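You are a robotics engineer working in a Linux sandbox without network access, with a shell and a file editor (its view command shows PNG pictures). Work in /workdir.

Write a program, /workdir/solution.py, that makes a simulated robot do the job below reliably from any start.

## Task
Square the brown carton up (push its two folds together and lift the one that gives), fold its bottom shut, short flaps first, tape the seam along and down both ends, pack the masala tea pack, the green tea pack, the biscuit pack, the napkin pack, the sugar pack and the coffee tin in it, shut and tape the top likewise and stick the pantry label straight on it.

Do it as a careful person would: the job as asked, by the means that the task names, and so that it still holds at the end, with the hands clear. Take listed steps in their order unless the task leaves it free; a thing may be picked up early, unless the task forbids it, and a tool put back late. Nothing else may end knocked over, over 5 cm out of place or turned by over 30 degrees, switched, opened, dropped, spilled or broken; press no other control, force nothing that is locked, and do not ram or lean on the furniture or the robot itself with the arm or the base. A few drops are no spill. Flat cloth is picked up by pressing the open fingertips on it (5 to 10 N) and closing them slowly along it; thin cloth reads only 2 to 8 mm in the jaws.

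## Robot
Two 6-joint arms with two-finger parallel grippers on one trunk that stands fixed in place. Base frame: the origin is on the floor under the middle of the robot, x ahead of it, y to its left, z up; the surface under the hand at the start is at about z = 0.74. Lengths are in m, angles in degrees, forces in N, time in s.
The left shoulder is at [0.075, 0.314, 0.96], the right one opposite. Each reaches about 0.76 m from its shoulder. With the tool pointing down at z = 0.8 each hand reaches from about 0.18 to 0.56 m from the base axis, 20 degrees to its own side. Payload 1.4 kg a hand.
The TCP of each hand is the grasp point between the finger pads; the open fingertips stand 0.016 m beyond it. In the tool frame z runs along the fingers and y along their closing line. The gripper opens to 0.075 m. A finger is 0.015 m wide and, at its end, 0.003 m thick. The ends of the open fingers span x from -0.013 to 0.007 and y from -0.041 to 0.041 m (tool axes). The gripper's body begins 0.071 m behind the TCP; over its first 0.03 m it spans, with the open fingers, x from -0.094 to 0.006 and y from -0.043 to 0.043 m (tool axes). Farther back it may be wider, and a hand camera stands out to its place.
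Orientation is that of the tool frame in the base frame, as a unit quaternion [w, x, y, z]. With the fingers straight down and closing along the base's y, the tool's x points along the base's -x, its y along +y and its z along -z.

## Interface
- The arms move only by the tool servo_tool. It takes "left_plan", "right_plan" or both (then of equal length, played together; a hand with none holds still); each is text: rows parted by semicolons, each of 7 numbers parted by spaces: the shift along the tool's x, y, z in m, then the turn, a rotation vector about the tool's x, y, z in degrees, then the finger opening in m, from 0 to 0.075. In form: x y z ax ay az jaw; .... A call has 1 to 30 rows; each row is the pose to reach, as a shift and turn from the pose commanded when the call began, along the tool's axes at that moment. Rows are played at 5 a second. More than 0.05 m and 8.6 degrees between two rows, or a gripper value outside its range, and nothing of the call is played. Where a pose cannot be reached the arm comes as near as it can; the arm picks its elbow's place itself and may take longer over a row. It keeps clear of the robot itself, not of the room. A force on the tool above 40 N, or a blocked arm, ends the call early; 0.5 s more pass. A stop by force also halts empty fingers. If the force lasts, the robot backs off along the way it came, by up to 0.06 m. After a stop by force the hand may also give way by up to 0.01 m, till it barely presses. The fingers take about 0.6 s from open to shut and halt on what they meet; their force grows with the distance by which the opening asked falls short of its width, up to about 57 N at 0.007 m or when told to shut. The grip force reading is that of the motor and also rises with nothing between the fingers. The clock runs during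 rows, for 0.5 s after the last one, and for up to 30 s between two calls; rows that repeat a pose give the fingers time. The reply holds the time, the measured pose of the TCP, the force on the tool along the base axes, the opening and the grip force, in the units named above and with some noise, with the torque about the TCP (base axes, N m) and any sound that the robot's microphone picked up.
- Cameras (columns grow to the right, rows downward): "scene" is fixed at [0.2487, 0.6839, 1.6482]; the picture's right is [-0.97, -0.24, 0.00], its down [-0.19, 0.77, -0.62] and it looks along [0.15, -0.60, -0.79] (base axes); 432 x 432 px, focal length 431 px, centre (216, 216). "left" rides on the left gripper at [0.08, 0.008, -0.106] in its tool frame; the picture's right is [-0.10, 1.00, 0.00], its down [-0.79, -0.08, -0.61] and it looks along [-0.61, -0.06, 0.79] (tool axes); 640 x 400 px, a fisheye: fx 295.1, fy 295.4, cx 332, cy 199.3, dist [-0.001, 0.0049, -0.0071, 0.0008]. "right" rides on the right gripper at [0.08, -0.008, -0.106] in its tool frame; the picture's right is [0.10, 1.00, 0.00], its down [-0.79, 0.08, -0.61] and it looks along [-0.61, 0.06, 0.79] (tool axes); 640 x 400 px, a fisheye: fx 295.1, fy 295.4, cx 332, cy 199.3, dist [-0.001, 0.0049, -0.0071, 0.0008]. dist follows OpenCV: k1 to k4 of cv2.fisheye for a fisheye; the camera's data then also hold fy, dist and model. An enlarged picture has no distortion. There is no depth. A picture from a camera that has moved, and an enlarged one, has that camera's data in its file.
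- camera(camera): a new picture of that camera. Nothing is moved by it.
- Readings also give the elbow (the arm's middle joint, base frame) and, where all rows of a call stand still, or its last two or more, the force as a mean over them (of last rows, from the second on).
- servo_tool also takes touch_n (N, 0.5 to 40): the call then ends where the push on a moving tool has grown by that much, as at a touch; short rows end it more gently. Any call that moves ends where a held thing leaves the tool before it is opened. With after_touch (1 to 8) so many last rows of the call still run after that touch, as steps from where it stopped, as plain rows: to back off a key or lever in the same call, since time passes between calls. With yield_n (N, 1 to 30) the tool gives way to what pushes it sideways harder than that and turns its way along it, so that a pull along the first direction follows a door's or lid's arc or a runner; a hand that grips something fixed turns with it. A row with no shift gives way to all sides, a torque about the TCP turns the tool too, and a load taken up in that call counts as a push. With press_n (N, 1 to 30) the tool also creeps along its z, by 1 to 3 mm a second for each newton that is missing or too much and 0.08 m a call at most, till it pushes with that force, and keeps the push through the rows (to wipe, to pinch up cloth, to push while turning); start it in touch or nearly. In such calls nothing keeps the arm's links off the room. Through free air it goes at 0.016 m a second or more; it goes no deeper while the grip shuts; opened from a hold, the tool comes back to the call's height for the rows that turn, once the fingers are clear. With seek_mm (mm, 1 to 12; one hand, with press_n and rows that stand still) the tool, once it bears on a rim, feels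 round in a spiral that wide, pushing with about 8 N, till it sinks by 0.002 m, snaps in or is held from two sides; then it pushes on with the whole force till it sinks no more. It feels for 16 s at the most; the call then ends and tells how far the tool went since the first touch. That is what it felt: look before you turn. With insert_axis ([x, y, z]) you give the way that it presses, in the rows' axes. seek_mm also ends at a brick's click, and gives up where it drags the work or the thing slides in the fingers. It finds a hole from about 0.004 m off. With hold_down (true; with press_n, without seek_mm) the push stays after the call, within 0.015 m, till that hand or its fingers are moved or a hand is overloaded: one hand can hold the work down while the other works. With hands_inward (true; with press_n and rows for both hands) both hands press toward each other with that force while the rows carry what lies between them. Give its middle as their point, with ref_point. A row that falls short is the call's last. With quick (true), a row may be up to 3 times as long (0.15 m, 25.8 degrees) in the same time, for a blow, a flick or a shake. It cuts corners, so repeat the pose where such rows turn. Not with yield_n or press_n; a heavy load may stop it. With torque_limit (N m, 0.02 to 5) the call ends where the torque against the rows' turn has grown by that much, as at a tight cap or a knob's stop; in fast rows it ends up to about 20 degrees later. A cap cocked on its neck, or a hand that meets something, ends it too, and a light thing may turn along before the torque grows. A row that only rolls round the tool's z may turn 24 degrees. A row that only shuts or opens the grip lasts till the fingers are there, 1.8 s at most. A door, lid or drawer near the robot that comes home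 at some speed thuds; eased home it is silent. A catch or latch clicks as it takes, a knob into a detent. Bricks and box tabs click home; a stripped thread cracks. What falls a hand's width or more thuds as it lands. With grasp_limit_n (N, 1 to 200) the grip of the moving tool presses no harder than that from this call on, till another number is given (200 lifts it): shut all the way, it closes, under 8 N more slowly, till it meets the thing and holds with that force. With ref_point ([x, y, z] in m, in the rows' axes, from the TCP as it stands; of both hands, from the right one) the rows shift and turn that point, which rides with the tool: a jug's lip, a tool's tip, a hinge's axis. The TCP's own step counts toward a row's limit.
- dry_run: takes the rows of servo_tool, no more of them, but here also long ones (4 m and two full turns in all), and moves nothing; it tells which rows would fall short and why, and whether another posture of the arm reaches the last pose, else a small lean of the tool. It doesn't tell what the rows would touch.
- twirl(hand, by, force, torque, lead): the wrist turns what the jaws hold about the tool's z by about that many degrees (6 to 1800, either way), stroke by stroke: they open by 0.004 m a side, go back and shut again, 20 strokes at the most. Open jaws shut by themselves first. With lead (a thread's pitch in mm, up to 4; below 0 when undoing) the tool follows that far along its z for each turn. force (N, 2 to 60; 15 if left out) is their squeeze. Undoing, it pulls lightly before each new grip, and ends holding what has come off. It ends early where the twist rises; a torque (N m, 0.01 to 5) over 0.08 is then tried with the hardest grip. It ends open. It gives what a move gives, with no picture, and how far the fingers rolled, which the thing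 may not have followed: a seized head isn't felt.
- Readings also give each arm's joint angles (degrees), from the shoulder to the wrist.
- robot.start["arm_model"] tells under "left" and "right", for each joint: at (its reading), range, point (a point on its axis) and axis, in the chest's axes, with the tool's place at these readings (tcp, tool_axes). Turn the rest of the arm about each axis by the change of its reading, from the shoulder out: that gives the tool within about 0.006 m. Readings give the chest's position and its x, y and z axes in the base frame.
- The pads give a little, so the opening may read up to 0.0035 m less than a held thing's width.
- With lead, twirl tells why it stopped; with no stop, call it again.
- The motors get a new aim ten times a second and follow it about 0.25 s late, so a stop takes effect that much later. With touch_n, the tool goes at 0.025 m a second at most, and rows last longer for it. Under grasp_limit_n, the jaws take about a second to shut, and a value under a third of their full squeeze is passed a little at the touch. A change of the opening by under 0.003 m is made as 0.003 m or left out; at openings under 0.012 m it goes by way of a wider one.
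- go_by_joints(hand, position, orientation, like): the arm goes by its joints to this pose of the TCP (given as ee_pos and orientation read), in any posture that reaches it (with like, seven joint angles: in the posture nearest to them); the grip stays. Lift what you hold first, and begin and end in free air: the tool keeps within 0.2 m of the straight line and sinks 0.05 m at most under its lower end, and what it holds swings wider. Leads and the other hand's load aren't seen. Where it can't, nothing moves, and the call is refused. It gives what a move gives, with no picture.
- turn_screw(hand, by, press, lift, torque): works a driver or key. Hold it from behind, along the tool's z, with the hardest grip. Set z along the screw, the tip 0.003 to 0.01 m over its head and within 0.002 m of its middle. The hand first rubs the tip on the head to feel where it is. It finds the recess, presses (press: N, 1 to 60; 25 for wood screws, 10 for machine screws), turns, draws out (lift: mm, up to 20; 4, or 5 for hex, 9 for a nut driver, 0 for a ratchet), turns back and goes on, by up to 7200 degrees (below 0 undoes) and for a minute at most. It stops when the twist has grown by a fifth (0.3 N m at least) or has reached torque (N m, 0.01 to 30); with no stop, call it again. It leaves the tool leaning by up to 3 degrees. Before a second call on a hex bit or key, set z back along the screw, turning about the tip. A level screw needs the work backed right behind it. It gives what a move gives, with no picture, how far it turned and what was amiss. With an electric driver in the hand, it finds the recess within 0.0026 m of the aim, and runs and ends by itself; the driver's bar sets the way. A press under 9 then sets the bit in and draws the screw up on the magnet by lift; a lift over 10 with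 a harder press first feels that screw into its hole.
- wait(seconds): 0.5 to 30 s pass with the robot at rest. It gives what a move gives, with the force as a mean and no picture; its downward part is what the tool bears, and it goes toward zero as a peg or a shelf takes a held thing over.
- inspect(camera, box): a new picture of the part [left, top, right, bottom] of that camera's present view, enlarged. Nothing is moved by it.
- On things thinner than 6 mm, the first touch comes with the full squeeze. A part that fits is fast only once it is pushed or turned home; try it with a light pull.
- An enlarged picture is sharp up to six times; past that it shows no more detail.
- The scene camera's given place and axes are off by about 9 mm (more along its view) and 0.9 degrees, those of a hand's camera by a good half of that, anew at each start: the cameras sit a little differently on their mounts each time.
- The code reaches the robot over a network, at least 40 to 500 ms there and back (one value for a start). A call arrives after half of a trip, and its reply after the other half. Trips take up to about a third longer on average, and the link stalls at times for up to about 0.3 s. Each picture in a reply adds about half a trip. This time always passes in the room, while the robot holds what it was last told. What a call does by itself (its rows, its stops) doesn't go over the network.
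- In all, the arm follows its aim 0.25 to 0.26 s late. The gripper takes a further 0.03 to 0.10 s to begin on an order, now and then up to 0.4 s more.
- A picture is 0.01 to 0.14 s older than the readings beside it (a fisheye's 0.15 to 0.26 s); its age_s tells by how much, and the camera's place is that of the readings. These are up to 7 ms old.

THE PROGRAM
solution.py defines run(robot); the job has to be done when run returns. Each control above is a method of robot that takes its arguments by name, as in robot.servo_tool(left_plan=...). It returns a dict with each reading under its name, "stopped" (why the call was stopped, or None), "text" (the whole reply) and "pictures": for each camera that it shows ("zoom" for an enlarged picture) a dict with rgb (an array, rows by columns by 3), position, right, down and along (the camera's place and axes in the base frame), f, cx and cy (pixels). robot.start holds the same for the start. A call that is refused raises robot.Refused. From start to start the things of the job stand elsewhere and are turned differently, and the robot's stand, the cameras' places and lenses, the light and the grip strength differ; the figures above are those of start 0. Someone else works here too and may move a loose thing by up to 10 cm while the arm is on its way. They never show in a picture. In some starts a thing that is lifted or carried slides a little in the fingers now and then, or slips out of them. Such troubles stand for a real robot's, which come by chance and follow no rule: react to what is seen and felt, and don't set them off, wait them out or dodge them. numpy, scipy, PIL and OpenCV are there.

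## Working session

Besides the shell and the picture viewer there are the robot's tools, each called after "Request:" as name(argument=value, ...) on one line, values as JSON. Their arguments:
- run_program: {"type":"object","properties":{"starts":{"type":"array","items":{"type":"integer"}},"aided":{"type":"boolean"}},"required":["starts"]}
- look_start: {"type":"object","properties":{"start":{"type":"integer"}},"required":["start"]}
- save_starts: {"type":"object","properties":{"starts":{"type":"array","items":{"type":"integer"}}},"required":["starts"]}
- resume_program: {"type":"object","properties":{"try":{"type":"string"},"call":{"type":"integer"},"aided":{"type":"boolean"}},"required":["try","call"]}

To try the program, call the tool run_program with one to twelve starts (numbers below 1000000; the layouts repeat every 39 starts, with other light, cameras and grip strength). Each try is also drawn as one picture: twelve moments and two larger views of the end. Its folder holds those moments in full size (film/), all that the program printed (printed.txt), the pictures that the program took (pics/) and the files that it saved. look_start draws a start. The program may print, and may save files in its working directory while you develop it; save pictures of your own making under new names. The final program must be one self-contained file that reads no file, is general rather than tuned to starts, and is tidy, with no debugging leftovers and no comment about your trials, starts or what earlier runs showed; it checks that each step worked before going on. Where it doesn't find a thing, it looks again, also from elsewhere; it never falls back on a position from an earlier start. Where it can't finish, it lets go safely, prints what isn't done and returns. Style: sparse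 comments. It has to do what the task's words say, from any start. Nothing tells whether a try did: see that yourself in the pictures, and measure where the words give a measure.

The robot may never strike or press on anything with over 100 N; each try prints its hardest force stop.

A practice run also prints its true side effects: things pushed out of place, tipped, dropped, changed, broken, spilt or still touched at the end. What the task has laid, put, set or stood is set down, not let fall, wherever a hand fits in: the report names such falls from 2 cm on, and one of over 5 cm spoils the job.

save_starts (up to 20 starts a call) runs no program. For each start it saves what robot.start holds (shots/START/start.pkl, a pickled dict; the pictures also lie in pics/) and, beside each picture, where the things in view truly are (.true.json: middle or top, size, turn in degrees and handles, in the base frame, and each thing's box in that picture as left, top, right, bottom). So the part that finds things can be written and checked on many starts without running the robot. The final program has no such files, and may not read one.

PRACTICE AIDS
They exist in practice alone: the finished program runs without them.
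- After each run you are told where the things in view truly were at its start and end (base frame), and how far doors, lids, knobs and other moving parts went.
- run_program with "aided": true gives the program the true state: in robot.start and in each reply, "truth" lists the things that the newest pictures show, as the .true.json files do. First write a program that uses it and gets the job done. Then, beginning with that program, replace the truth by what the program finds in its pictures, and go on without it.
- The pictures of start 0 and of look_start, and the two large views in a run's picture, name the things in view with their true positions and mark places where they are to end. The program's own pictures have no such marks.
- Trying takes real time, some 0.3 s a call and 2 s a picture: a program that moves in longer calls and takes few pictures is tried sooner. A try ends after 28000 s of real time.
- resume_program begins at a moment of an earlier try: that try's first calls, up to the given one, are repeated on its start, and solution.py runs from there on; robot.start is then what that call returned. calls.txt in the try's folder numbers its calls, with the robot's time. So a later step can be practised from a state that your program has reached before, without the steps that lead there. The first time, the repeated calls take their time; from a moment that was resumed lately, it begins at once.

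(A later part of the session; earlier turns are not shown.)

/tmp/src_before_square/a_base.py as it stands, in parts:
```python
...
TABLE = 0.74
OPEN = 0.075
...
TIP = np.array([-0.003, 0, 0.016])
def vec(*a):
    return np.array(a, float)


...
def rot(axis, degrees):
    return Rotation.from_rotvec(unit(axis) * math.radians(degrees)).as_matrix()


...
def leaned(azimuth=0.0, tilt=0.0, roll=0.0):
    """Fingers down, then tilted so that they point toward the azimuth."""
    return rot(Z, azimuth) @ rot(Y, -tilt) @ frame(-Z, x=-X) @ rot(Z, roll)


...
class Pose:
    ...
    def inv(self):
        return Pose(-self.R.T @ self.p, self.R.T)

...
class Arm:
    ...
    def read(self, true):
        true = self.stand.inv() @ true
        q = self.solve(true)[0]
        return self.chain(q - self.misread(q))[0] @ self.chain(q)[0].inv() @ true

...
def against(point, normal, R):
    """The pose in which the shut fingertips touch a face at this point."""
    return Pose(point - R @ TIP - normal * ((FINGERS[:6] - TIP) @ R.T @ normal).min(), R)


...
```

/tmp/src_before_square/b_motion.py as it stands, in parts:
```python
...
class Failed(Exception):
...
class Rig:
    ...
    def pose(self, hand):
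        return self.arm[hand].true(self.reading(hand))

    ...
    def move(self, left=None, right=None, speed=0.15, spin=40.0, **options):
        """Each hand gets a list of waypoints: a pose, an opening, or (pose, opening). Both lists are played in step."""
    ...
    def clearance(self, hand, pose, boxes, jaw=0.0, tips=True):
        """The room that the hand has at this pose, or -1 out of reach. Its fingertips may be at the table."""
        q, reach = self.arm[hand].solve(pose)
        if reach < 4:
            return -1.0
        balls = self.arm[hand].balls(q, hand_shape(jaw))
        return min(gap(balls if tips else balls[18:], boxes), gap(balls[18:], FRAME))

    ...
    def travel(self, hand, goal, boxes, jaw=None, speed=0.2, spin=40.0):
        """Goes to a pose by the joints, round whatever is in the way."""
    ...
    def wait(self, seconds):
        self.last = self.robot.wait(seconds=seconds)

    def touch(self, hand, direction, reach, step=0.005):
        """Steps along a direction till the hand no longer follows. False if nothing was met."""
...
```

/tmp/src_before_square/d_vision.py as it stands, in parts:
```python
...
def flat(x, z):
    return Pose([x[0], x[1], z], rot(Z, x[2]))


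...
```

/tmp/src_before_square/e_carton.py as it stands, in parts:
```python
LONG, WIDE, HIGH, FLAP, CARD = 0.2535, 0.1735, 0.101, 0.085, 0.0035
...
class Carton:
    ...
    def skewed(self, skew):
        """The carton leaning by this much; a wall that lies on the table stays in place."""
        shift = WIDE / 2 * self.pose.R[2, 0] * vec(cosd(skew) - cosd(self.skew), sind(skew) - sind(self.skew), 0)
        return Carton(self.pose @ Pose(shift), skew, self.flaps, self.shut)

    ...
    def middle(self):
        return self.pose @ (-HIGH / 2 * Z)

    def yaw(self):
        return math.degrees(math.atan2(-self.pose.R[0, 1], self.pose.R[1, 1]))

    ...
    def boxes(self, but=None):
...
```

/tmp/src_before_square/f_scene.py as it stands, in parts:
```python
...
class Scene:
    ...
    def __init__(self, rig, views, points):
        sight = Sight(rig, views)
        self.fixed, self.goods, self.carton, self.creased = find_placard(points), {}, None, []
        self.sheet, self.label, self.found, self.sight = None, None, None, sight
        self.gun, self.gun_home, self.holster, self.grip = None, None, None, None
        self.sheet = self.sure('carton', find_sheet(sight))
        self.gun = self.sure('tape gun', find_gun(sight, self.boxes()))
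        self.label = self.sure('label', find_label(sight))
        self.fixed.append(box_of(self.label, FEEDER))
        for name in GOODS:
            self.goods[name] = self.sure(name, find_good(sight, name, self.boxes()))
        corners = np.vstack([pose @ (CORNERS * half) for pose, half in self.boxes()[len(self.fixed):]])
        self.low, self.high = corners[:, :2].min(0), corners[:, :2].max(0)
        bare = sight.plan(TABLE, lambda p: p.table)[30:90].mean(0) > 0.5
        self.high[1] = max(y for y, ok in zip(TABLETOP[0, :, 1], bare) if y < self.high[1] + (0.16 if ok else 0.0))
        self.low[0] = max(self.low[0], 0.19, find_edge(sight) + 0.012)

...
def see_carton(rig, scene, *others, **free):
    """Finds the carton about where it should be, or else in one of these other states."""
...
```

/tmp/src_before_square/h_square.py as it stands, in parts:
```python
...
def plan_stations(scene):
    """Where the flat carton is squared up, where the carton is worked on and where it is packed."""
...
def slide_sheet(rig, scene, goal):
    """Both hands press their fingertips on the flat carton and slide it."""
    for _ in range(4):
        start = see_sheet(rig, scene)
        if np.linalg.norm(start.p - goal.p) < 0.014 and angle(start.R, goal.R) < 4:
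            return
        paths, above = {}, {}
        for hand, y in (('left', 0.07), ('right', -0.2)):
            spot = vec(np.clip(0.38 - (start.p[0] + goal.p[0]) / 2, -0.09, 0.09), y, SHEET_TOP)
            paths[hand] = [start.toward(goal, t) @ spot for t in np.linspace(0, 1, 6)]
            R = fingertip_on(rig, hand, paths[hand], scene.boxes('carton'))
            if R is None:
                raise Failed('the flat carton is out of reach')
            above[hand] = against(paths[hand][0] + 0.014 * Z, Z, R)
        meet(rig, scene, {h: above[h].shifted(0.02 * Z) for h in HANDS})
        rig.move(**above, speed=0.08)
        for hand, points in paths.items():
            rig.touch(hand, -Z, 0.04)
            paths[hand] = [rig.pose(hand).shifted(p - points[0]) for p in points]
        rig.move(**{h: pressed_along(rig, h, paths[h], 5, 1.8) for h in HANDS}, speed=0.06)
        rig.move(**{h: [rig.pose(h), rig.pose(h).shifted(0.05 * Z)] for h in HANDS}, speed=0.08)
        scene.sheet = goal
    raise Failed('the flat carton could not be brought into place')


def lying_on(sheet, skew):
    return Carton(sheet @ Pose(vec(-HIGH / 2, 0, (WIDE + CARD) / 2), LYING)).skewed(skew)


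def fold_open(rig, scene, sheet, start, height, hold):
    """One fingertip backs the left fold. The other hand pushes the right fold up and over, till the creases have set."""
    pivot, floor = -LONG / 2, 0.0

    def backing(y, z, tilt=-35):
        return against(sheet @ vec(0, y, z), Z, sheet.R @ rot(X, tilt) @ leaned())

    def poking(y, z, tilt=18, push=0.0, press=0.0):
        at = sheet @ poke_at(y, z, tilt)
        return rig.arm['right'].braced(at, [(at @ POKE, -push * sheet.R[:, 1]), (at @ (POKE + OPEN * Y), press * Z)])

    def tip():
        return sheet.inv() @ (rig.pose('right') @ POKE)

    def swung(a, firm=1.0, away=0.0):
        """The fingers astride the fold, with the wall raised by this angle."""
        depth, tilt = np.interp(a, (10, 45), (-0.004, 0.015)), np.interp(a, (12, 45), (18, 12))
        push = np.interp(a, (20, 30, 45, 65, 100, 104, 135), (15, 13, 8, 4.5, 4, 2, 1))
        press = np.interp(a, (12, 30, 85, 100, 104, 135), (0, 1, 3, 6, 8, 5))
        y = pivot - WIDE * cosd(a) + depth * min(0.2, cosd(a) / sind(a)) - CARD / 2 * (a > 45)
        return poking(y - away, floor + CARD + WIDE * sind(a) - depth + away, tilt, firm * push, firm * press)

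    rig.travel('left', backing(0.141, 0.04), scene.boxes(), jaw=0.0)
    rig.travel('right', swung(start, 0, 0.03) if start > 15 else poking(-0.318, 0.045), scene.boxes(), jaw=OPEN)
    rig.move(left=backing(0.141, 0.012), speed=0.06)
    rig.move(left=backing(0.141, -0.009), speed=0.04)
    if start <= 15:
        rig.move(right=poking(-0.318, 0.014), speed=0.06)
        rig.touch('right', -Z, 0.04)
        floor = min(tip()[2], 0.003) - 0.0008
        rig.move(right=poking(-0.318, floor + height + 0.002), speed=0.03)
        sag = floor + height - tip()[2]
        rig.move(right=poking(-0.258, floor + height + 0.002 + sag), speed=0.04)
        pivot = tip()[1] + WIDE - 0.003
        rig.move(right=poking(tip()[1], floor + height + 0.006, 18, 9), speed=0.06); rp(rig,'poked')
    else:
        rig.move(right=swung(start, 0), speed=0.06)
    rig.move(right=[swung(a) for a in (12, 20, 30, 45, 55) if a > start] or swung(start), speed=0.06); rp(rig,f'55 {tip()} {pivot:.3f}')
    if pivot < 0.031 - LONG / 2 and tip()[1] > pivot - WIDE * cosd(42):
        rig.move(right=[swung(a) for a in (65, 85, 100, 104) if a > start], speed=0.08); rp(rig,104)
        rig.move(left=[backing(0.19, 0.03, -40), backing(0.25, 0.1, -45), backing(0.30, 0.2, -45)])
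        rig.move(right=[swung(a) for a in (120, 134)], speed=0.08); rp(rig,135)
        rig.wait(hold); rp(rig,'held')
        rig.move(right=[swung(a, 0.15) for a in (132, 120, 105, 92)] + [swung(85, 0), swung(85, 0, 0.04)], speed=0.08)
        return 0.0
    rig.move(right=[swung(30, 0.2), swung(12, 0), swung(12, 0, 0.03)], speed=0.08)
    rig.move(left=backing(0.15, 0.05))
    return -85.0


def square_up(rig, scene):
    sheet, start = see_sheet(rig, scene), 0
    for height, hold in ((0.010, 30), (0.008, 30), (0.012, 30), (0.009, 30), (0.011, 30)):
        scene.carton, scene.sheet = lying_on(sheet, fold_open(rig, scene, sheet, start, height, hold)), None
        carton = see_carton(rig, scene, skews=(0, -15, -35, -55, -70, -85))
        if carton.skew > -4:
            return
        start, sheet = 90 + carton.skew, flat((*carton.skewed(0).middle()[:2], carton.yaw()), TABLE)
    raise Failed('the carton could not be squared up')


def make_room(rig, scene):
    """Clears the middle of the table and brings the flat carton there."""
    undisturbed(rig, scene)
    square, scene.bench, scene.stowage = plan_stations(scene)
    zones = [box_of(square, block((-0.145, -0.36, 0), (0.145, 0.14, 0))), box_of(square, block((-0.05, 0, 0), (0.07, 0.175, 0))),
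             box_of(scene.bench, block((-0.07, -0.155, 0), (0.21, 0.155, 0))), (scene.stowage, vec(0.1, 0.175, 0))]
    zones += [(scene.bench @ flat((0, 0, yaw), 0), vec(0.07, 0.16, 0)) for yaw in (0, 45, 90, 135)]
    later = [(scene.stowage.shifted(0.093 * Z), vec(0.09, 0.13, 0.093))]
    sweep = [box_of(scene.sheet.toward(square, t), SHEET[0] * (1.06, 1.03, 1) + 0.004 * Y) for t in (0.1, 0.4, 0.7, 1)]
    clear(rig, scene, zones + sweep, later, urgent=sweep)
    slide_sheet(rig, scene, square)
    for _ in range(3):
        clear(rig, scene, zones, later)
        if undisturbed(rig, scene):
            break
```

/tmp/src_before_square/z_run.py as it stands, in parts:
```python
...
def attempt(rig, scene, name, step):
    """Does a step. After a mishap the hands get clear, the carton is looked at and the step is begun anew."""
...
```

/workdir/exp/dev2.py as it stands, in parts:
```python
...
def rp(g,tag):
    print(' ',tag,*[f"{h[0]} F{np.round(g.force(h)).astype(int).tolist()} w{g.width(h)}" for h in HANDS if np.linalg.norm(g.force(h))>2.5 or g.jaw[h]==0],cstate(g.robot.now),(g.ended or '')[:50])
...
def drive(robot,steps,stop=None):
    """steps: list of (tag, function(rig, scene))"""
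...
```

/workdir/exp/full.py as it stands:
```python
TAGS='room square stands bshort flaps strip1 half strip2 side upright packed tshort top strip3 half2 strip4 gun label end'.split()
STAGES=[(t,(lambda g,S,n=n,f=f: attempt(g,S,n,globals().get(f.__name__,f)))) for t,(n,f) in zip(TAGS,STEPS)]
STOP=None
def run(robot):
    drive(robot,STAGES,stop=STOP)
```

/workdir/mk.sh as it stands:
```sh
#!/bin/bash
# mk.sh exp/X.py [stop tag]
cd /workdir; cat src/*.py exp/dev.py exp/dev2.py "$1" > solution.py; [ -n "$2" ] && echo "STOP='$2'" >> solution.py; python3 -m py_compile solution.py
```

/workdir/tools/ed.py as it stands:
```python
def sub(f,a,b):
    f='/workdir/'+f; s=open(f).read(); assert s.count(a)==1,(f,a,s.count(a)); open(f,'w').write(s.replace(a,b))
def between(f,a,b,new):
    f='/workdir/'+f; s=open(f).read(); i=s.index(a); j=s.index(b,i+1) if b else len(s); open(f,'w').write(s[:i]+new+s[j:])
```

Request:
resume_program(try="116_start195", call=225, aided=true)

```text
start 195: the program ran to its end; ended at 728 s after 237 calls; force stops 0; side effects: none; picture: runs/117_start195/film.png
truly, at the start (base frame, m): brown carton middle [0.363, -0.033, 0.742], turned -75.0 degrees; masala tea pack middle [0.302, 0.194, 0.76], turned -112.0 degrees; brown carton inside top [0.32, -0.045, 0.828], turned -75.0 degrees; green tea pack middle [0.532, 0.358, 0.76], turned -1.0 degrees; biscuit pack middle [0.609, 0.273, 0.755], turned -144.0 degrees; napkin pack middle [0.407, 0.367, 0.753], turned 167.0 degrees; sugar pack middle [0.639, 0.045, 0.757], turned -67.0 degrees; coffee tin middle [0.478, 0.175, 0.76], turned 41.0 degrees; pantry label middle [0.68, -0.28, 0.815], turned -96.0 degrees; brown carton left bottom flap middle [0.266, -0.018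, 0.749], turned to 0.0 degrees (shut 90.0, open 0.0); brown carton front bottom flap middle [0.272, -0.058, 0.742], turned to 0.0 degrees (shut 90.0, open 0.0); brown carton left wall middle [0.353, 0.005, 0.749], turned to 2.0 degrees (shut 90.0, open 0.0); brown carton back bottom flap middle [0.316, -0.222, 0.752], turned to 0.0 degrees (shut 90.0, open 0.0); brown carton left top flap middle [0.439, 0.029, 0.749], turned to 0.0 degrees (shut 90.0, open 0.0); brown carton back wall middle [0.407, -0.198, 0.752], turned to 178.0 degrees (shut 90.0, open 0.0); brown carton front top flap middle [0.454, -0.009, 0.742], turned to 0.0 degrees (shut 90.0, open 0.0)
truly, at the end (base frame, m): brown carton middle [0.352, 0.06, 0.742], turned -90.0 degrees; masala tea pack middle [0.311, 0.264, 0.76], turned -177.0 degrees; brown carton inside top [0.308, 0.06, 0.828], turned -90.0 degrees; green tea pack middle [0.532, 0.358, 0.76], turned -1.0 degrees; biscuit pack middle [0.609, 0.273, 0.755], turned -144.0 degrees; napkin pack middle [0.407, 0.367, 0.753], turned 167.0 degrees; sugar pack middle [0.491, 0.223, 0.757], turned -3.0 degrees; coffee tin middle [0.558, 0.155, 0.76], turned 47.0 degrees; pantry label middle [0.68, -0.28, 0.815], turned -96.0 degrees; brown carton right wall middle [0.352, -0.15, 0.745], turned to 2.0 degrees (shut 90.0, open 0.0); brown carton left wall middle [0.352, 0.1, 0.749], turned to 2.0 degrees (shut 90.0, open 0.0); brown carton right bottom flap middle [0.262, -0.15, 0.745], turned to -0.1 degrees (shut 90.0, open 0.0); brown carton back wall middle [0.352, -0.11, 0.752], turned to 178.0 degrees (shut 90.0, open 0.0); brown carton left bottom flap middle [0.262, 0.1, 0.749], turned to 0.0 degrees (shut 90.0, open 0.0); brown carton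 right top flap middle [0.442, -0.15, 0.745], turned to -0.0 degrees (shut 90.0, open 0.0); brown carton left top flap middle [0.442, 0.1, 0.749], turned to 0.0 degrees (shut 90.0, open 0.0)
truly, parts that move: brown carton left bottom flap turns from 90 (shut) to 0 (open) degrees: 0 at the start, 0 to 0 on the way, 0 at the end; brown carton front bottom flap turns from 90 (shut) to 0 (open) degrees: 0 at the start, 0 to 0.3 on the way, 0.3 at the end; brown carton left wall turns from 90 (shut) to 0 (open) degrees: 2 at the start, 2 to 13.3 on the way, 2 at the end; brown carton back bottom flap turns from 90 (shut) to 0 (open) degrees: 0 at the start, 0 to 0.1 on the way, 0.1 at the end; brown carton left top flap turns from 90 (shut) to 0 (open) degrees: 0 at the start, 0 to 0 on the way, 0 at the end; brown carton back wall turns from 90 (shut) to 0 (open) degrees: 178 at the start, 166.7 to 178 on the way, 178 at the end; brown carton front top flap turns from 90 (shut) to 0 (open) degrees: 0 at the start, 0 to 0.2 on the way, 0.1 at the end; brown carton back top flap turns from 90 (shut) to 0 (open) degrees: 0 at the start, 0 to 0.1 on the way, 0.1 at the end
ok pop
```

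```bash
cd /workdir && cat $(ls -d runs/* | tail -1)/log.txt | cut -c1-200
```

```text
resume (np.float64(0.00020000000000003348), '116_start195', 'room')
t384 c229 see_sheet [0.358, 0.043] 2 err [-2, 0] 2.9 
TRY 0.004 0.006 9
  table tip [-317.5    1.4] left [139.3   1.8] thx 2.0 l F[-1, -1, 6] w0.0 r F[-1, 0, 7] w0.0744 M [0.359, -0.042, 0.747] rv [0, 0, -1] th 2  
  up tip [-317.9    3.3] left [139.2   1.8] thx 2.0 l F[-1, 1, 6] w0.0 M [0.359, -0.042, 0.747] rv [0, 0, -1] th 2  
  in tip [-279.5    5.4] left [139.5   1.6] thx 2.0 l F[-2, 1, 6] w0.0 r F[2, -6, 0] w0.0752 M [0.359, -0.033, 0.747] rv [0, 0, 0] th 2  
  poked tip [-276.2    7.6] left [140.6   1.4] thx 2.0 l F[-1, 3, 7] w0.0 r F[2, -8, -2] w0.0752 M [0.359, -0.031, 0.748] rv [0, 0, -1] th 2  
  12 tip [-271.    42.8] left [142.3   1.4] thx 2.0 l F[-1, 3, 7] w0.0 r F[3, -14, -3] w0.0752 M [0.359, -0.028, 0.765] rv [-5, 0, 0] th 2  
  20 tip [-268.1   60.1] left [142.8   1.4] thx 2.0 l F[-1, 4, 8] w0.0 r F[1, -16, 1] w0.0752 M [0.36, -0.026, 0.774] rv [-7, 0, 0] th 2  
  back tip [-311.2   43.6] left [142.4   1.6] thx 2.0 l F[-2, 4, 7] w0.0 M [0.361, -0.029, 0.747] rv [0, 0, 0] th 2  
t416 c250 see_sheet [0.36, 0.061] 2 err [-1, 5] 2.0 
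t443 c270 see_sheet [0.363, 0.042] 1 err [2, -1] 1.6 
TRY 0.006 0.006 9
  table tip [-317.4    1.2] left [140.2   1.3] thx 2.0 l F[-2, 0, 5] w0.0 r F[-1, 0, 8] w0.0748 M [0.361, -0.042, 0.747] rv [0, 0, -1] th 2  
  up tip [-317.1    6.9] left [140.2   1.3] thx 2.0 l F[-2, 1, 6] w0.0 M [0.361, -0.042, 0.747] rv [0, 0, -1] th 2  
  in tip [-277.5    6.9] left [140.3   1.3] thx 2.0 l F[-2, 1, 6] w0.0 r F[-4, -7, 1] w0.0752 M [0.361, -0.032, 0.747] rv [0, 0, -1] th 2  
  poked tip [-275.6   10.1] left [141.    1.4] thx 2.0 l F[-2, 3, 6] w0.0 r F[3, -8, -3] w0.0752 M [0.361, -0.031, 0.748] rv [0, 0, -1] th 2  
  12 tip [-270.    41.3] left [143.    1.4] thx 2.0 l F[-2, 4, 8] w0.0 r F[4, -14, -1] w0.0752 M [0.361, -0.028, 0.764] rv [-4, 0, -1] th 2  
  20 tip [-266.8   59.9] left [143.7   1.2] thx 2.5 l F[-2, 4, 8] w0.0 r F[-1, -14, 1] w0.0752 M [0.362, -0.026, 0.773] rv [-7, 0, -1] th 2  
  back tip [-308.7   44.5] left [143.7   1.3] thx 2.1 l F[-2, 4, 8] w0.0 M [0.362, -0.028, 0.747] rv [0, 0, 0] th 2  
t475 c291 see_sheet [0.361, 0.055] 1 err [-2, -2] 2.1 
TRY 0.016 0.006 9
  table tip [-316.5    1.5] left [137.9   5.3] thx 2.1 l F[-3, -1, 7] w0.0 r F[0, -1, 9] w0.0748 M [0.362, -0.028, 0.747] rv [0, 0, -1] th 2  
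  up tip [-316.2   15.7] left [137.9   5.3] thx 2.1 l F[0, 0, 7] w0.0 M [0.362, -0.028, 0.747] rv [0, 0, -1] th 2  
  in tip [-257.2   19.8] left [137.8   5.3] thx 2.1 l F[-1, 0, 7] w0.0 M [0.362, -0.028, 0.747] rv [0, 0, -1] th 2  
  poked tip [-214.4   31.2] left [137.9   5.3] thx 2.1 l F[-1, 0, 6] w0.0 M [0.362, -0.028, 0.747] rv [0, 0, -1] th 2  
  12 tip [-186.2   58.3] left [137.8   5.3] thx 2.1 l F[-1, 0, 6] w0.0 M [0.362, -0.028, 0.747] rv [0, 0, -1] th 2  
  20 tip [-176.9   75.9] left [137.8   5.2] thx 2.1 l F[-1, 0, 7] w0.0 M [0.362, -0.028, 0.747] rv [0, 0, -1] th 2  
  back tip [-287.8   43.7] left [137.8   5.2] thx 2.1 l F[-1, 1, 7] w0.0 M [0.362, -0.028, 0.747] rv [0, 0, -1] th 2  
t507 c312 see_sheet [0.371, 0.055] 1 err [9, -2] 2.1 
t533 c331 see_sheet [0.357, 0.047] 0 err [2, -1] 1.8 
TRY 0.008 0.006 9
  table tip [-316.3    1.5] left [140.2   2.1] thx 2.0 l F[-2, 1, 6] w0.0 r F[-2, 0, 8] w0.0744 M [0.353, -0.037, 0.747] rv [0, 0, -2] th 2  
  up tip [-316.4    8.9] left [140.2   2.1] thx 2.0 l F[-3, 2, 8] w0.0 M [0.353, -0.037, 0.747] rv [0, 0, -2] th 2  
  in tip [-277.7    9.1] left [140.4   2. ] thx 2.0 l F[-1, 0, 6] w0.0 r F[-1, -5, 1] w0.0752 M [0.354, -0.028, 0.747] rv [0, 0, -2] th 2  
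  poked tip [-275.    11.6] left [141.4   1.6] thx 2.7 l F[-2, 2, 7] w0.0 r F[0, -8, -1] w0.0752 M [0.353, -0.026, 0.748] rv [0, 0, -1] th 3  
  12 tip [-266.7   43.5] left [143.4   1.4] thx 13.3 l F[-2, 4, 8] w0.0 r F[-2, -13, -1] w0.0752 M [0.354, -0.021, 0.763] rv [0, 0, -1] th 13  
  back tip [-308.5   44.9] left [142.9   2.1] thx 2.1 l F[-1, 3, 9] w0.0 M [0.354, -0.025, 0.747] rv [0, 0, -1] th 2  
t564 c351 see_sheet [0.356, 0.056] 0 err [1, -3] 1.3 
t590 c370 see_sheet [0.359, 0.052] 1 err [1, -1] 2.1 
TRY 0.014 0.006 9
  table tip [-318.8    1.2] left [139.6   2. ] thx 2.0 l F[-2, 1, 6] w0.0 r F[1, -1, 8] w0.0748 M [0.357, -0.032, 0.747] rv [0, 0, -1] th 2  
  up tip [-320.    10.1] left [139.6   2. ] thx 2.0 l F[-2, 1, 7] w0.0 M [0.357, -0.032, 0.747] rv [0, 0, -1] th 2  
  in tip [-262.4   15.3] left [139.6   2. ] thx 2.0 l F[-2, 0, 6] w0.0 M [0.357, -0.025, 0.747] rv [0, 0, 0] th 2  
  poked tip [-223.8   25.4] left [139.5   2. ] thx 2.0 l F[-2, 0, 7] w0.0 r F[-3, -1, 0] w0.0752 M [0.357, -0.025, 0.747] rv [0, 0, 0] th 2  
  12 tip [-195.1   55.4] left [139.6   2. ] thx 2.0 l F[-2, 0, 6] w0.0 r F[2, 0, -2] w0.0752 M [0.357, -0.025, 0.747] rv [0, 0, 0] th 2  
  20 tip [-186.1   72.8] left [139.5   2. ] thx 2.0 l F[-1, 1, 6] w0.0 M [0.357, -0.025, 0.747] rv [0, 0, 0] th 2  
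  back tip [-295.9   40.1] left [139.4   1.9] thx 2.0 l F[-1, 1, 8] w0.0 r F[-1, 0, -3] w0.0752 M [0.357, -0.025, 0.747] rv [0, 0, 0] th 2  
t622 c391 see_sheet [0.372, 0.059] 2 err [15, -1] 1.9 
t648 c409 see_sheet [0.356, 0.047] 1 err [4, -2] 1.3 
TRY 0.012 0.006 9
  table tip [-320.8    1.6] left [141.    2.3] thx 2.0 l F[-1, 1, 5] w0.0 r F[-2, -1, 7] w0.0748 M [0.352, -0.036, 0.747] rv [0, 0, 0] th 2  
  up tip [-320.1    7.7] left [141.    2.3] thx 2.0 l F[-1, 1, 5] w0.0 M [0.352, -0.036, 0.747] rv [0, 0, 0] th 2  
  in tip [-277.7   11.2] left [141.2   2.2] thx 2.0 l F[0, 0, 5] w0.0 r F[1, -5, -1] w0.0752 M [0.351, -0.027, 0.747] rv [0, 0, 0] th 2  
  poked tip [-274.9   14.1] left [142.1   1.7] thx 2.9 l F[-2, 2, 7] w0.0 r F[5, -7, -2] w0.0752 M [0.351, -0.025, 0.748] rv [0, 0, 0] th 3  
  12 tip [-267.8   39.5] left [144.1   1.6] thx 11.4 l F[-1, 4, 7] w0.0 r F[0, -12, -2] w0.0752 M [0.352, -0.021, 0.76] rv [0, 0, 1] th 11  
  back tip [-311.1   40.4] left [143.4   1.9] thx 2.0 l F[-1, 3, 7] w0.0 M [0.352, -0.024, 0.747] rv [0, 0, 1] th 2  
t677 c428 see_sheet [0.363, 0.061] 4 err [12, 1] 3.6 
t703 c446 see_sheet [0.355, 0.046] 0 err [4, -2] 1.4 
TRY 0.01 0.006 9
  table tip [-319.4    1.3] left [140.6   2. ] thx 2.0 l F[-2, 1, 7] w0.0004 r F[-1, -1, 9] w0.0748 M [0.35, -0.037, 0.747] rv [0, 0, -1] th 2  
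  up tip [-319.9    5.1] left [140.6   2. ] thx 2.0 l F[-2, 2, 7] w0.0004 M [0.35, -0.037, 0.747] rv [0, 0, -1] th 2  
  in tip [-277.6   10.1] left [140.7   1.9] thx 2.0 l F[-1, 1, 6] w0.0 r F[-2, -4, 0] w0.0752 M [0.35, -0.028, 0.747] rv [0, 0, -1] th 2  
  poked tip [-275.2   12.1] left [141.4   2. ] thx 2.6 l F[-1, 3, 7] w0.0 r F[0, -7, -2] w0.0752 M [0.351, -0.027, 0.747] rv [0, 0, -1] th 3  
  12 tip [-268.   40.] left [144.    1.7] thx 12.0 l F[-2, 4, 8] w0.0 r F[-2, -12, 1] w0.0752 M [0.352, -0.023, 0.761] rv [0, 0, 0] th 12  
  back tip [-309.6   40.1] left [143.7   1.9] thx 2.1 l F[-2, 5, 8] w0.0004 r F[3, 0, -1] w0.0752 M [0.352, -0.025, 0.747] rv [0, 0, 0] th 2  
[pop call 462 t=727 real 254]
```

```bash
cd /workdir && cat > /tmp/e.py <<'E'
exec(open('/workdir/tools/ed.py').read())
f='src/h_square.py'
sub(f,'''def fold_open(rig, scene, sheet, start, height, hold):''','''def fold_open(rig, scene, sheet, start, height):''')
sub(f,'''    def backing(y, z, tilt=-35):
        return against(sheet @ vec(0, y, z), Z, sheet.R @ rot(X, tilt) @ leaned())
''','''    def backing(y, z, tilt):
        return against(sheet @ vec(0, y, z), Z, sheet.R @ rot(X, tilt) @ leaned())
''')
between(f,"    rig.travel('left', backing(0.141, 0.04)","        pivot = tip()[1] + WIDE - 0.003",'''    lean = max((-35, -29, -23), key=lambda tilt: min(rig.clearance('left', backing(0.145, 0, tilt), scene.boxes('carton'), tips=True), 0.008))
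    rig.travel('left', backing(0.141, 0.04, lean), scene.boxes(), jaw=0.0)
    rig.travel('right', swung(start, 0, 0.03) if start else poking(-0.318, 0.045), scene.boxes(), jaw=OPEN)
    rig.move(left=backing(0.141, 0.012, lean), speed=0.06)
    rig.move(left=backing(0.141, -0.009, lean), speed=0.04)
    if not start:
        rig.move(right=poking(-0.318, 0.014), speed=0.06)
        rig.touch('right', -Z, 0.04)
        floor = min(tip()[2], 0.003) - 0.0008
        rig.move(right=poking(-0.318, floor + height + 0.002), speed=0.03)
        aim = floor + height + 0.002 + min(floor + height - tip()[2], 0.004)
        for tries in range(4):
            rig.move(right=[poking(-0.308, aim)] * bool(tries) + [poking(-0.258, aim)], speed=0.04)
            miss = floor + height - tip()[2]; rp(rig,f'lean {lean} miss {1000*miss:.1f} y {1000*tip()[1]:.1f} left {np.round(1000*(sheet.inv()@(rig.pose("left")@TIP)),1)[1:]}')
            if abs(miss) < 0.0015:
                break
            aim += 0.8 * miss
''')
sub(f,"rig.wait(hold)","rig.wait(30)")
sub(f,"rig.move(left=backing(0.15, 0.05))","rig.move(left=backing(0.145, 0.06, lean))")
between(f,"def square_up(","def make_room(",'''def square_up(rig, scene):
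    for height in (0.0105, 0.012, 0.009, 0.011):
        carton, start = scene.carton, 0
        sheet = scene.sheet if carton is None else flat((*carton.skewed(0).middle()[:2], carton.yaw()), TABLE)
        if carton is None or carton.skew < -75:
            scene.carton, scene.sheet = None, sheet
            slide_sheet(rig, scene, scene.square)
            sheet = scene.sheet
        else:
            start = 90 + carton.skew
        scene.carton, scene.sheet = lying_on(sheet, fold_open(rig, scene, sheet, start, height)), None
        if see_carton(rig, scene, skews=(0, -15, -35, -55, -70, -85)).skew > -4:
            return
    raise Failed('the carton could not be squared up')


''')
sub(f,"    square, scene.bench, scene.stowage = plan_stations(scene)\n","    scene.square, scene.bench, scene.stowage = plan_stations(scene)\n    square = scene.square\n")
sub(f,"(0.07, 0.175, 0))),","(0.07, 0.183, 0))),")
sub(f,", scene.boxes('carton'), tips=True)",", scene.boxes('carton'))")
E
cat tools/ed.py; python3 /tmp/e.py; sed -n '/^def fold_open/,/^def make_room/p' src/h_square.py; grep -n "def clear" -B2 -A48 src/g_goods.py
```

```text
def sub(f,a,b):
    f='/workdir/'+f; s=open(f).read(); assert s.count(a)==1,(f,a,s.count(a)); open(f,'w').write(s.replace(a,b))
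def between(f,a,b,new):
    f='/workdir/'+f; s=open(f).read(); i=s.index(a); j=s.index(b,i+1) if b else len(s); open(f,'w').write(s[:i]+new+s[j:])
def fold_open(rig, scene, sheet, start, height):
    """One fingertip backs the left fold. The other hand pushes the right fold up and over, till the creases have set."""
    pivot, floor = -LONG / 2, 0.0

    def backing(y, z, tilt):
        return against(sheet @ vec(0, y, z), Z, sheet.R @ rot(X, tilt) @ leaned())

    def poking(y, z, tilt=18, push=0.0, press=0.0):
        at = sheet @ poke_at(y, z, tilt)
        return rig.arm['right'].braced(at, [(at @ POKE, -push * sheet.R[:, 1]), (at @ (POKE + OPEN * Y), press * Z)])

    def tip():
        return sheet.inv() @ (rig.pose('right') @ POKE)

    def swung(a, firm=1.0, away=0.0):
        """The fingers astride the fold, with the wall raised by this angle."""
        depth, tilt = np.interp(a, (10, 45), (-0.004, 0.015)), np.interp(a, (12, 45), (18, 12))
        push = np.interp(a, (20, 30, 45, 65, 100, 104, 135), (15, 13, 8, 4.5, 4, 2, 1))
        press = np.interp(a, (12, 30, 85, 100, 104, 135), (0, 1, 3, 6, 8, 5))
        y = pivot - WIDE * cosd(a) + depth * min(0.2, cosd(a) / sind(a)) - CARD / 2 * (a > 45)
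        return poking(y - away, floor + CARD + WIDE * sind(a) - depth + away, tilt, firm * push, firm * press)

    lean = max((-35, -29, -23), key=lambda tilt: min(rig.clearance('left', backing(0.145, 0, tilt), scene.boxes('carton')), 0.008))
    rig.travel('left', backing(0.141, 0.04, lean), scene.boxes(), jaw=0.0)
    rig.travel('right', swung(start, 0, 0.03) if start else poking(-0.318, 0.045), scene.boxes(), jaw=OPEN)
    rig.move(left=backing(0.141, 0.012, lean), speed=0.06)
    rig.move(left=backing(0.141, -0.009, lean), speed=0.04)
    if not start:
        rig.move(right=poking(-0.318, 0.014), speed=0.06)
        rig.touch('right', -Z, 0.04)
        floor = min(tip()[2], 0.003) - 0.0008
        rig.move(right=poking(-0.318, floor + height + 0.002), speed=0.03)
        aim = floor + height + 0.002 + min(floor + height - tip()[2], 0.004)
        for tries in range(4):
            rig.move(right=[poking(-0.308, aim)] * bool(tries) + [poking(-0.258, aim)], speed=0.04)
            miss = floor + height - tip()[2]; rp(rig,f'lean {lean} miss {1000*miss:.1f} y {1000*tip()[1]:.1f} left {np.round(1000*(sheet.inv()@(rig.pose("left")@TIP)),1)[1:]}')
            if abs(miss) < 0.0015:
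                break
            aim += 0.8 * miss
        pivot = tip()[1] + WIDE - 0.003
        rig.move(right=poking(tip()[1], floor + height + 0.006, 18, 9), speed=0.06); rp(rig,'poked')
    else:
        rig.move(right=swung(start, 0), speed=0.06)
    rig.move(right=[swung(a) for a in (12, 20, 30, 45, 55) if a > start] or swung(start), speed=0.06); rp(rig,f'55 {tip()} {pivot:.3f}')
    if pivot < 0.031 - LONG / 2 and tip()[1] > pivot - WIDE * cosd(42):
        rig.move(right=[swung(a) for a in (65, 85, 100, 104) if a > start], speed=0.08); rp(rig,104)
        rig.move(left=[backing(0.19, 0.03, -40), backing(0.25, 0.1, -45), backing(0.30, 0.2, -45)])
        rig.move(right=[swung(a) for a in (120, 134)], speed=0.08); rp(rig,135)
        rig.wait(30); rp(rig,'held')
        rig.move(right=[swung(a, 0.15) for a in (132, 120, 105, 92)] + [swung(85, 0), swung(85, 0, 0.04)], speed=0.08)
        return 0.0
    rig.move(right=[swung(30, 0.2), swung(12, 0), swung(12, 0, 0.03)], speed=0.08)
    rig.move(left=backing(0.145, 0.06, lean))
    return -85.0


def square_up(rig, scene):
    for height in (0.0105, 0.012, 0.009, 0.011):
        carton, start = scene.carton, 0
        sheet = scene.sheet if carton is None else flat((*carton.skewed(0).middle()[:2], carton.yaw()), TABLE)
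        if carton is None or carton.skew < -75:
            scene.carton, scene.sheet = None, sheet
            slide_sheet(rig, scene, scene.square)
            sheet = scene.sheet
        else:
            start = 90 + carton.skew
        scene.carton, scene.sheet = lying_on(sheet, fold_open(rig, scene, sheet, start, height)), None
        if see_carton(rig, scene, skews=(0, -15, -35, -55, -70, -85)).skew > -4:
            return
    raise Failed('the carton could not be squared up')


def make_room(rig, scene):
283-
284-
285:def clear(rig, scene, zones, later, urgent=None):
286-    """Moves the goods out of the zones, to where they can be taken while the boxes in later stand on the table."""
287-    for _ in range(24):
288-        if urgent:
289-            todo = [n for n, p in scene.goods.items() if in_zones(n, p, urgent)]
290-        else:
291-            todo = [n for n, p in scene.goods.items()
292-                    if in_zones(n, p, zones) or p.p[1] < 0.2 and not handy(rig, n, p, scene.boxes(n, 'carton') + later)]
293-        if not todo:
294-            return
295-        todo.sort(key=lambda n: (not scene.on_sheet(scene.goods[n].p), -scene.goods[n].p[1]))
296-        for name in todo:
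297-            if plan := plan_clearing(rig, scene, name, zones, later):
298-                if grip := pick(rig, scene, name, *plan[:2]):
299-                    put(rig, scene, name, plan[0], grip, plan[2])
300-                break
301-        else:
302-            name, plan = next(((n, plan) for n in todo if (plan := plan_drag(rig, scene, n))), (None, None))
303-            if plan is None:
304-                break
305-            drag(rig, scene, name, *plan)
306-    raise Failed('no room could be made for the carton')
```

```bash
cd /workdir && sed -i 's/self.sheet, self.label, self.found, self.sight = None, None, None, sight/self.sheet, self.label, self.found, self.sight = None, None, None, sight/' src/f_scene.py && grep -n "bench\b.*=\|stowage.*=" src/f_scene.py; cat > exp/pop2.py <<'E'
_fo=fold_open; BAD=[0.005,0.017]
def fold_open(rig,scene,sheet,start,height):
    return _fo(rig,scene,sheet,start,BAD.pop(0) if BAD else height)
def sq(g,S):
    S.square=S.sheet; attempt(g,S,'square',square_up)
STOP=None
def run(robot):
    drive(robot,[('room',make_room),('square2',sq)])
E
./mk.sh exp/pop2.py
```

```text
(no output)
```

Request:
resume_program(try="116_start195", call=225, aided=true)

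```text
start 195: the program ran to its end; ended at 537 s after 77 calls; force stops 0; side effects: none; picture: runs/118_start195/film.png
truly, at the start (base frame, m): brown carton middle [0.363, -0.033, 0.742], turned -75.0 degrees; masala tea pack middle [0.302, 0.194, 0.76], turned -112.0 degrees; brown carton inside top [0.32, -0.045, 0.828], turned -75.0 degrees; green tea pack middle [0.532, 0.358, 0.76], turned -1.0 degrees; biscuit pack middle [0.609, 0.273, 0.755], turned -144.0 degrees; napkin pack middle [0.407, 0.367, 0.753], turned 167.0 degrees; sugar pack middle [0.639, 0.045, 0.757], turned -67.0 degrees; coffee tin middle [0.478, 0.175, 0.76], turned 41.0 degrees; pantry label middle [0.68, -0.28, 0.815], turned -96.0 degrees; brown carton left bottom flap middle [0.266, -0.018, 0.749], turned to 0.0 degrees (shut 90.0, open 0.0); brown carton front bottom flap middle [0.272, -0.058, 0.742], turned to 0.0 degrees (shut 90.0, open 0.0); brown carton left wall middle [0.353, 0.005, 0.749], turned to 2.0 degrees (shut 90.0, open 0.0); brown carton back bottom flap middle [0.316, -0.222, 0.752], turned to 0.0 degrees (shut 90.0, open 0.0); brown carton left top flap middle [0.439, 0.029, 0.749], turned to 0.0 degrees (shut 90.0, open 0.0); brown carton back wall middle [0.407, -0.198, 0.752], turned to 178.0 degrees (shut 90.0, open 0.0); brown carton front top flap middle [0.454, -0.009, 0.742], turned to 0.0 degrees (shut 90.0, open 0.0)
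truly, at the end (base frame, m): brown carton middle [0.358, 0.05, 0.742], turned -91.0 degrees; masala tea pack middle [0.31, 0.27, 0.76], turned -168.0 degrees; green tea pack middle [0.532, 0.358, 0.76], turned -1.0 degrees; biscuit pack middle [0.609, 0.273, 0.755], turned -144.0 degrees; napkin pack middle [0.407, 0.367, 0.753], turned 167.0 degrees; sugar pack middle [0.492, 0.226, 0.757], turned -3.0 degrees; coffee tin middle [0.558, 0.155, 0.76], turned 47.0 degrees; pantry label middle [0.68, -0.28, 0.815], turned -96.0 degrees; brown carton right bottom flap middle [0.267, -0.07, 0.828], turned to 0.1 degrees (shut 90.0, open 0.0); brown carton back bottom flap middle [0.265, 0.063, 0.915], turned to 0.3 degrees (shut 90.0, open 0.0); brown carton right wall middle [0.357, -0.071, 0.829], turned to 93.8 degrees (shut 90.0, open 0.0); brown carton back wall middle [0.359, 0.061, 0.915], turned to 86.2 degrees (shut 90.0, open 0.0); brown carton left bottom flap middle [0.27, 0.184, 0.828], turned to 0.1 degrees (shut 90.0, open 0.0); brown carton right top flap middle [0.447, -0.072, 0.828], turned to 0.1 degrees (shut 90.0, open 0.0); brown carton back top flap middle [0.452, 0.06, 0.915], turned to 0.2 degrees (shut 90.0, open 0.0); brown carton front bottom flap middle [0.265, 0.051, 0.742], turned to 0.1 degrees (shut 90.0, open 0.0)
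truly, parts that move: brown carton left bottom flap turns from 90 (shut) to 0 (open) degrees: 0 at the start, 0 to 0.1 on the way, 0.1 at the end; brown carton front bottom flap turns from 90 (shut) to 0 (open) degrees: 0 at the start, 0 to 0.1 on the way, 0.1 at the end; brown carton left wall turns from 90 (shut) to 0 (open) degrees: 2 at the start, 2 to 135 on the way, 93.8 at the end; brown carton back bottom flap turns from 90 (shut) to 0 (open) degrees: 0 at the start, 0 to 0.3 on the way, 0.3 at the end; brown carton left top flap turns from 90 (shut) to 0 (open) degrees: 0 at the start, 0 to 1.8 on the way, 1.3 at the end; brown carton back wall turns from 90 (shut) to 0 (open) degrees: 178 at the start, 45 to 178 on the way, 86.2 at the end; brown carton front top flap turns from 90 (shut) to 0 (open) degrees: 0 at the start, 0 to 0 on the way, 0 at the end; brown carton right bottom flap turns from 90 (shut) to 0 (open) degrees: -0 at the start, -0 to 0.1 on the way, 0.1 at the end
ok square2
```

```bash
cd /workdir && cat $(ls -d runs/* | tail -1)/log.txt | cut -c1-200
```

```text
resume (np.float64(0.00020000000000003348), '116_start195', 'room')
t384 c229 see_sheet [0.359, 0.041] 1 err [-1, -2] 1.9 
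  lean -29 miss -1.0 y -278.9 left [139.2   1.6] l F[-2, 1, 6] w0.0 r F[0, -6, 2] w0.0752 M [0.359, -0.034, 0.747] rv [0, 0, -1] th 2  
  poked l F[-1, 2, 6] w0.0 r F[4, -8, -2] w0.0752 M [0.36, -0.033, 0.748] rv [0, 0, -1] th 2  
  55 [-0.00682842 -0.25085273  0.13216953] -0.108 l F[-2, 3, 7] w0.0 r F[-2, -16, 1] w0.0752 M [0.357, -0.019, 0.81] rv [-17, 0, -1] th 2  
t417 c249 see_carton q0.96 at [0.364, -0.029, 0.743] yaw 1.4 err [4, 2, -4] 1.6 skew -88.9/-88.0 [0, 0, 0, 0]  
t421 c253 see_sheet [0.36, 0.055] 1 err [-1, 1] 1.1 
  lean -23 miss -3.0 y -256.7 left [140.2   1.3] l F[-2, 1, 6] w0.0 M [0.36, -0.031, 0.747] rv [0, 0, 0] th 2  
  lean -23 miss -1.3 y -256.7 left [140.1   1.3] l F[-2, 1, 7] w0.0 M [0.36, -0.031, 0.747] rv [0, 0, 0] th 2  
  poked l F[-2, 1, 7] w0.0 r F[-3, 0, -1] w0.0748 M [0.36, -0.031, 0.747] rv [0, 0, 0] th 2  
  55 [ 0.00255111 -0.15232656  0.13258702] -0.086 l F[-2, 1, 6] w0.0 r F[-4, -2, -1] w0.0748 M [0.36, -0.031, 0.747] rv [0, 0, 0] th 2  
t458 c274 see_carton q0.93 at [0.365, -0.031, 0.736] yaw 1.3 err [5, 0, -11] 1.4 skew -93.7/-88.0 [0, 0, 0, 0]  
t462 c278 see_sheet [0.362, 0.054] 2 err [1, 0] 2.4 
  lean -23 miss -1.4 y -278.1 left [140.2   1.3] l F[-1, 2, 6] w0.0 r F[0, -5, 2] w0.0752 M [0.36, -0.021, 0.747] rv [0, 0, 0] th 2  
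  poked l F[-2, 2, 7] w0.0 r F[-2, -8, 0] w0.0752 M [0.361, -0.02, 0.748] rv [0, 0, 0] th 2  
  55 [-1.86277288e-04 -2.13232990e-01  1.34802275e-01] -0.108 l F[-1, 3, 8] w0.0 r F[0, -9, 5] w0.0752 M [0.361, 0.012, 0.809] rv [0, 0, 0] th 50  
  104 l F[-2, 4, 6] w0.0 r F[2, -3, 13] w0.0748 M [0.359, 0.066, 0.83] rv [1, 0, -1] th 100 lt=2 
  135 l F[1, 0, -1] w0.0 r F[-3, -5, 5] w0.0748 M [0.359, 0.106, 0.804] rv [0, 0, -1] th 135  
  held l F[0, 0, 1] w0.0 r F[-1, -3, 5] w0.0748 M [0.359, 0.107, 0.804] rv [0, 0, -1] th 135  
t536 c301 see_carton q0.93 at [0.362, 0.062, 0.828] yaw -1.1 err [3, 7, 0] -0.0 skew 4.5/3.8 [0, 0, 0, 0]  
[square2 call 302 t=537 real 106]
```

```bash
cd /workdir
./mk.sh exp/full.py
```

```text
(no output)
```

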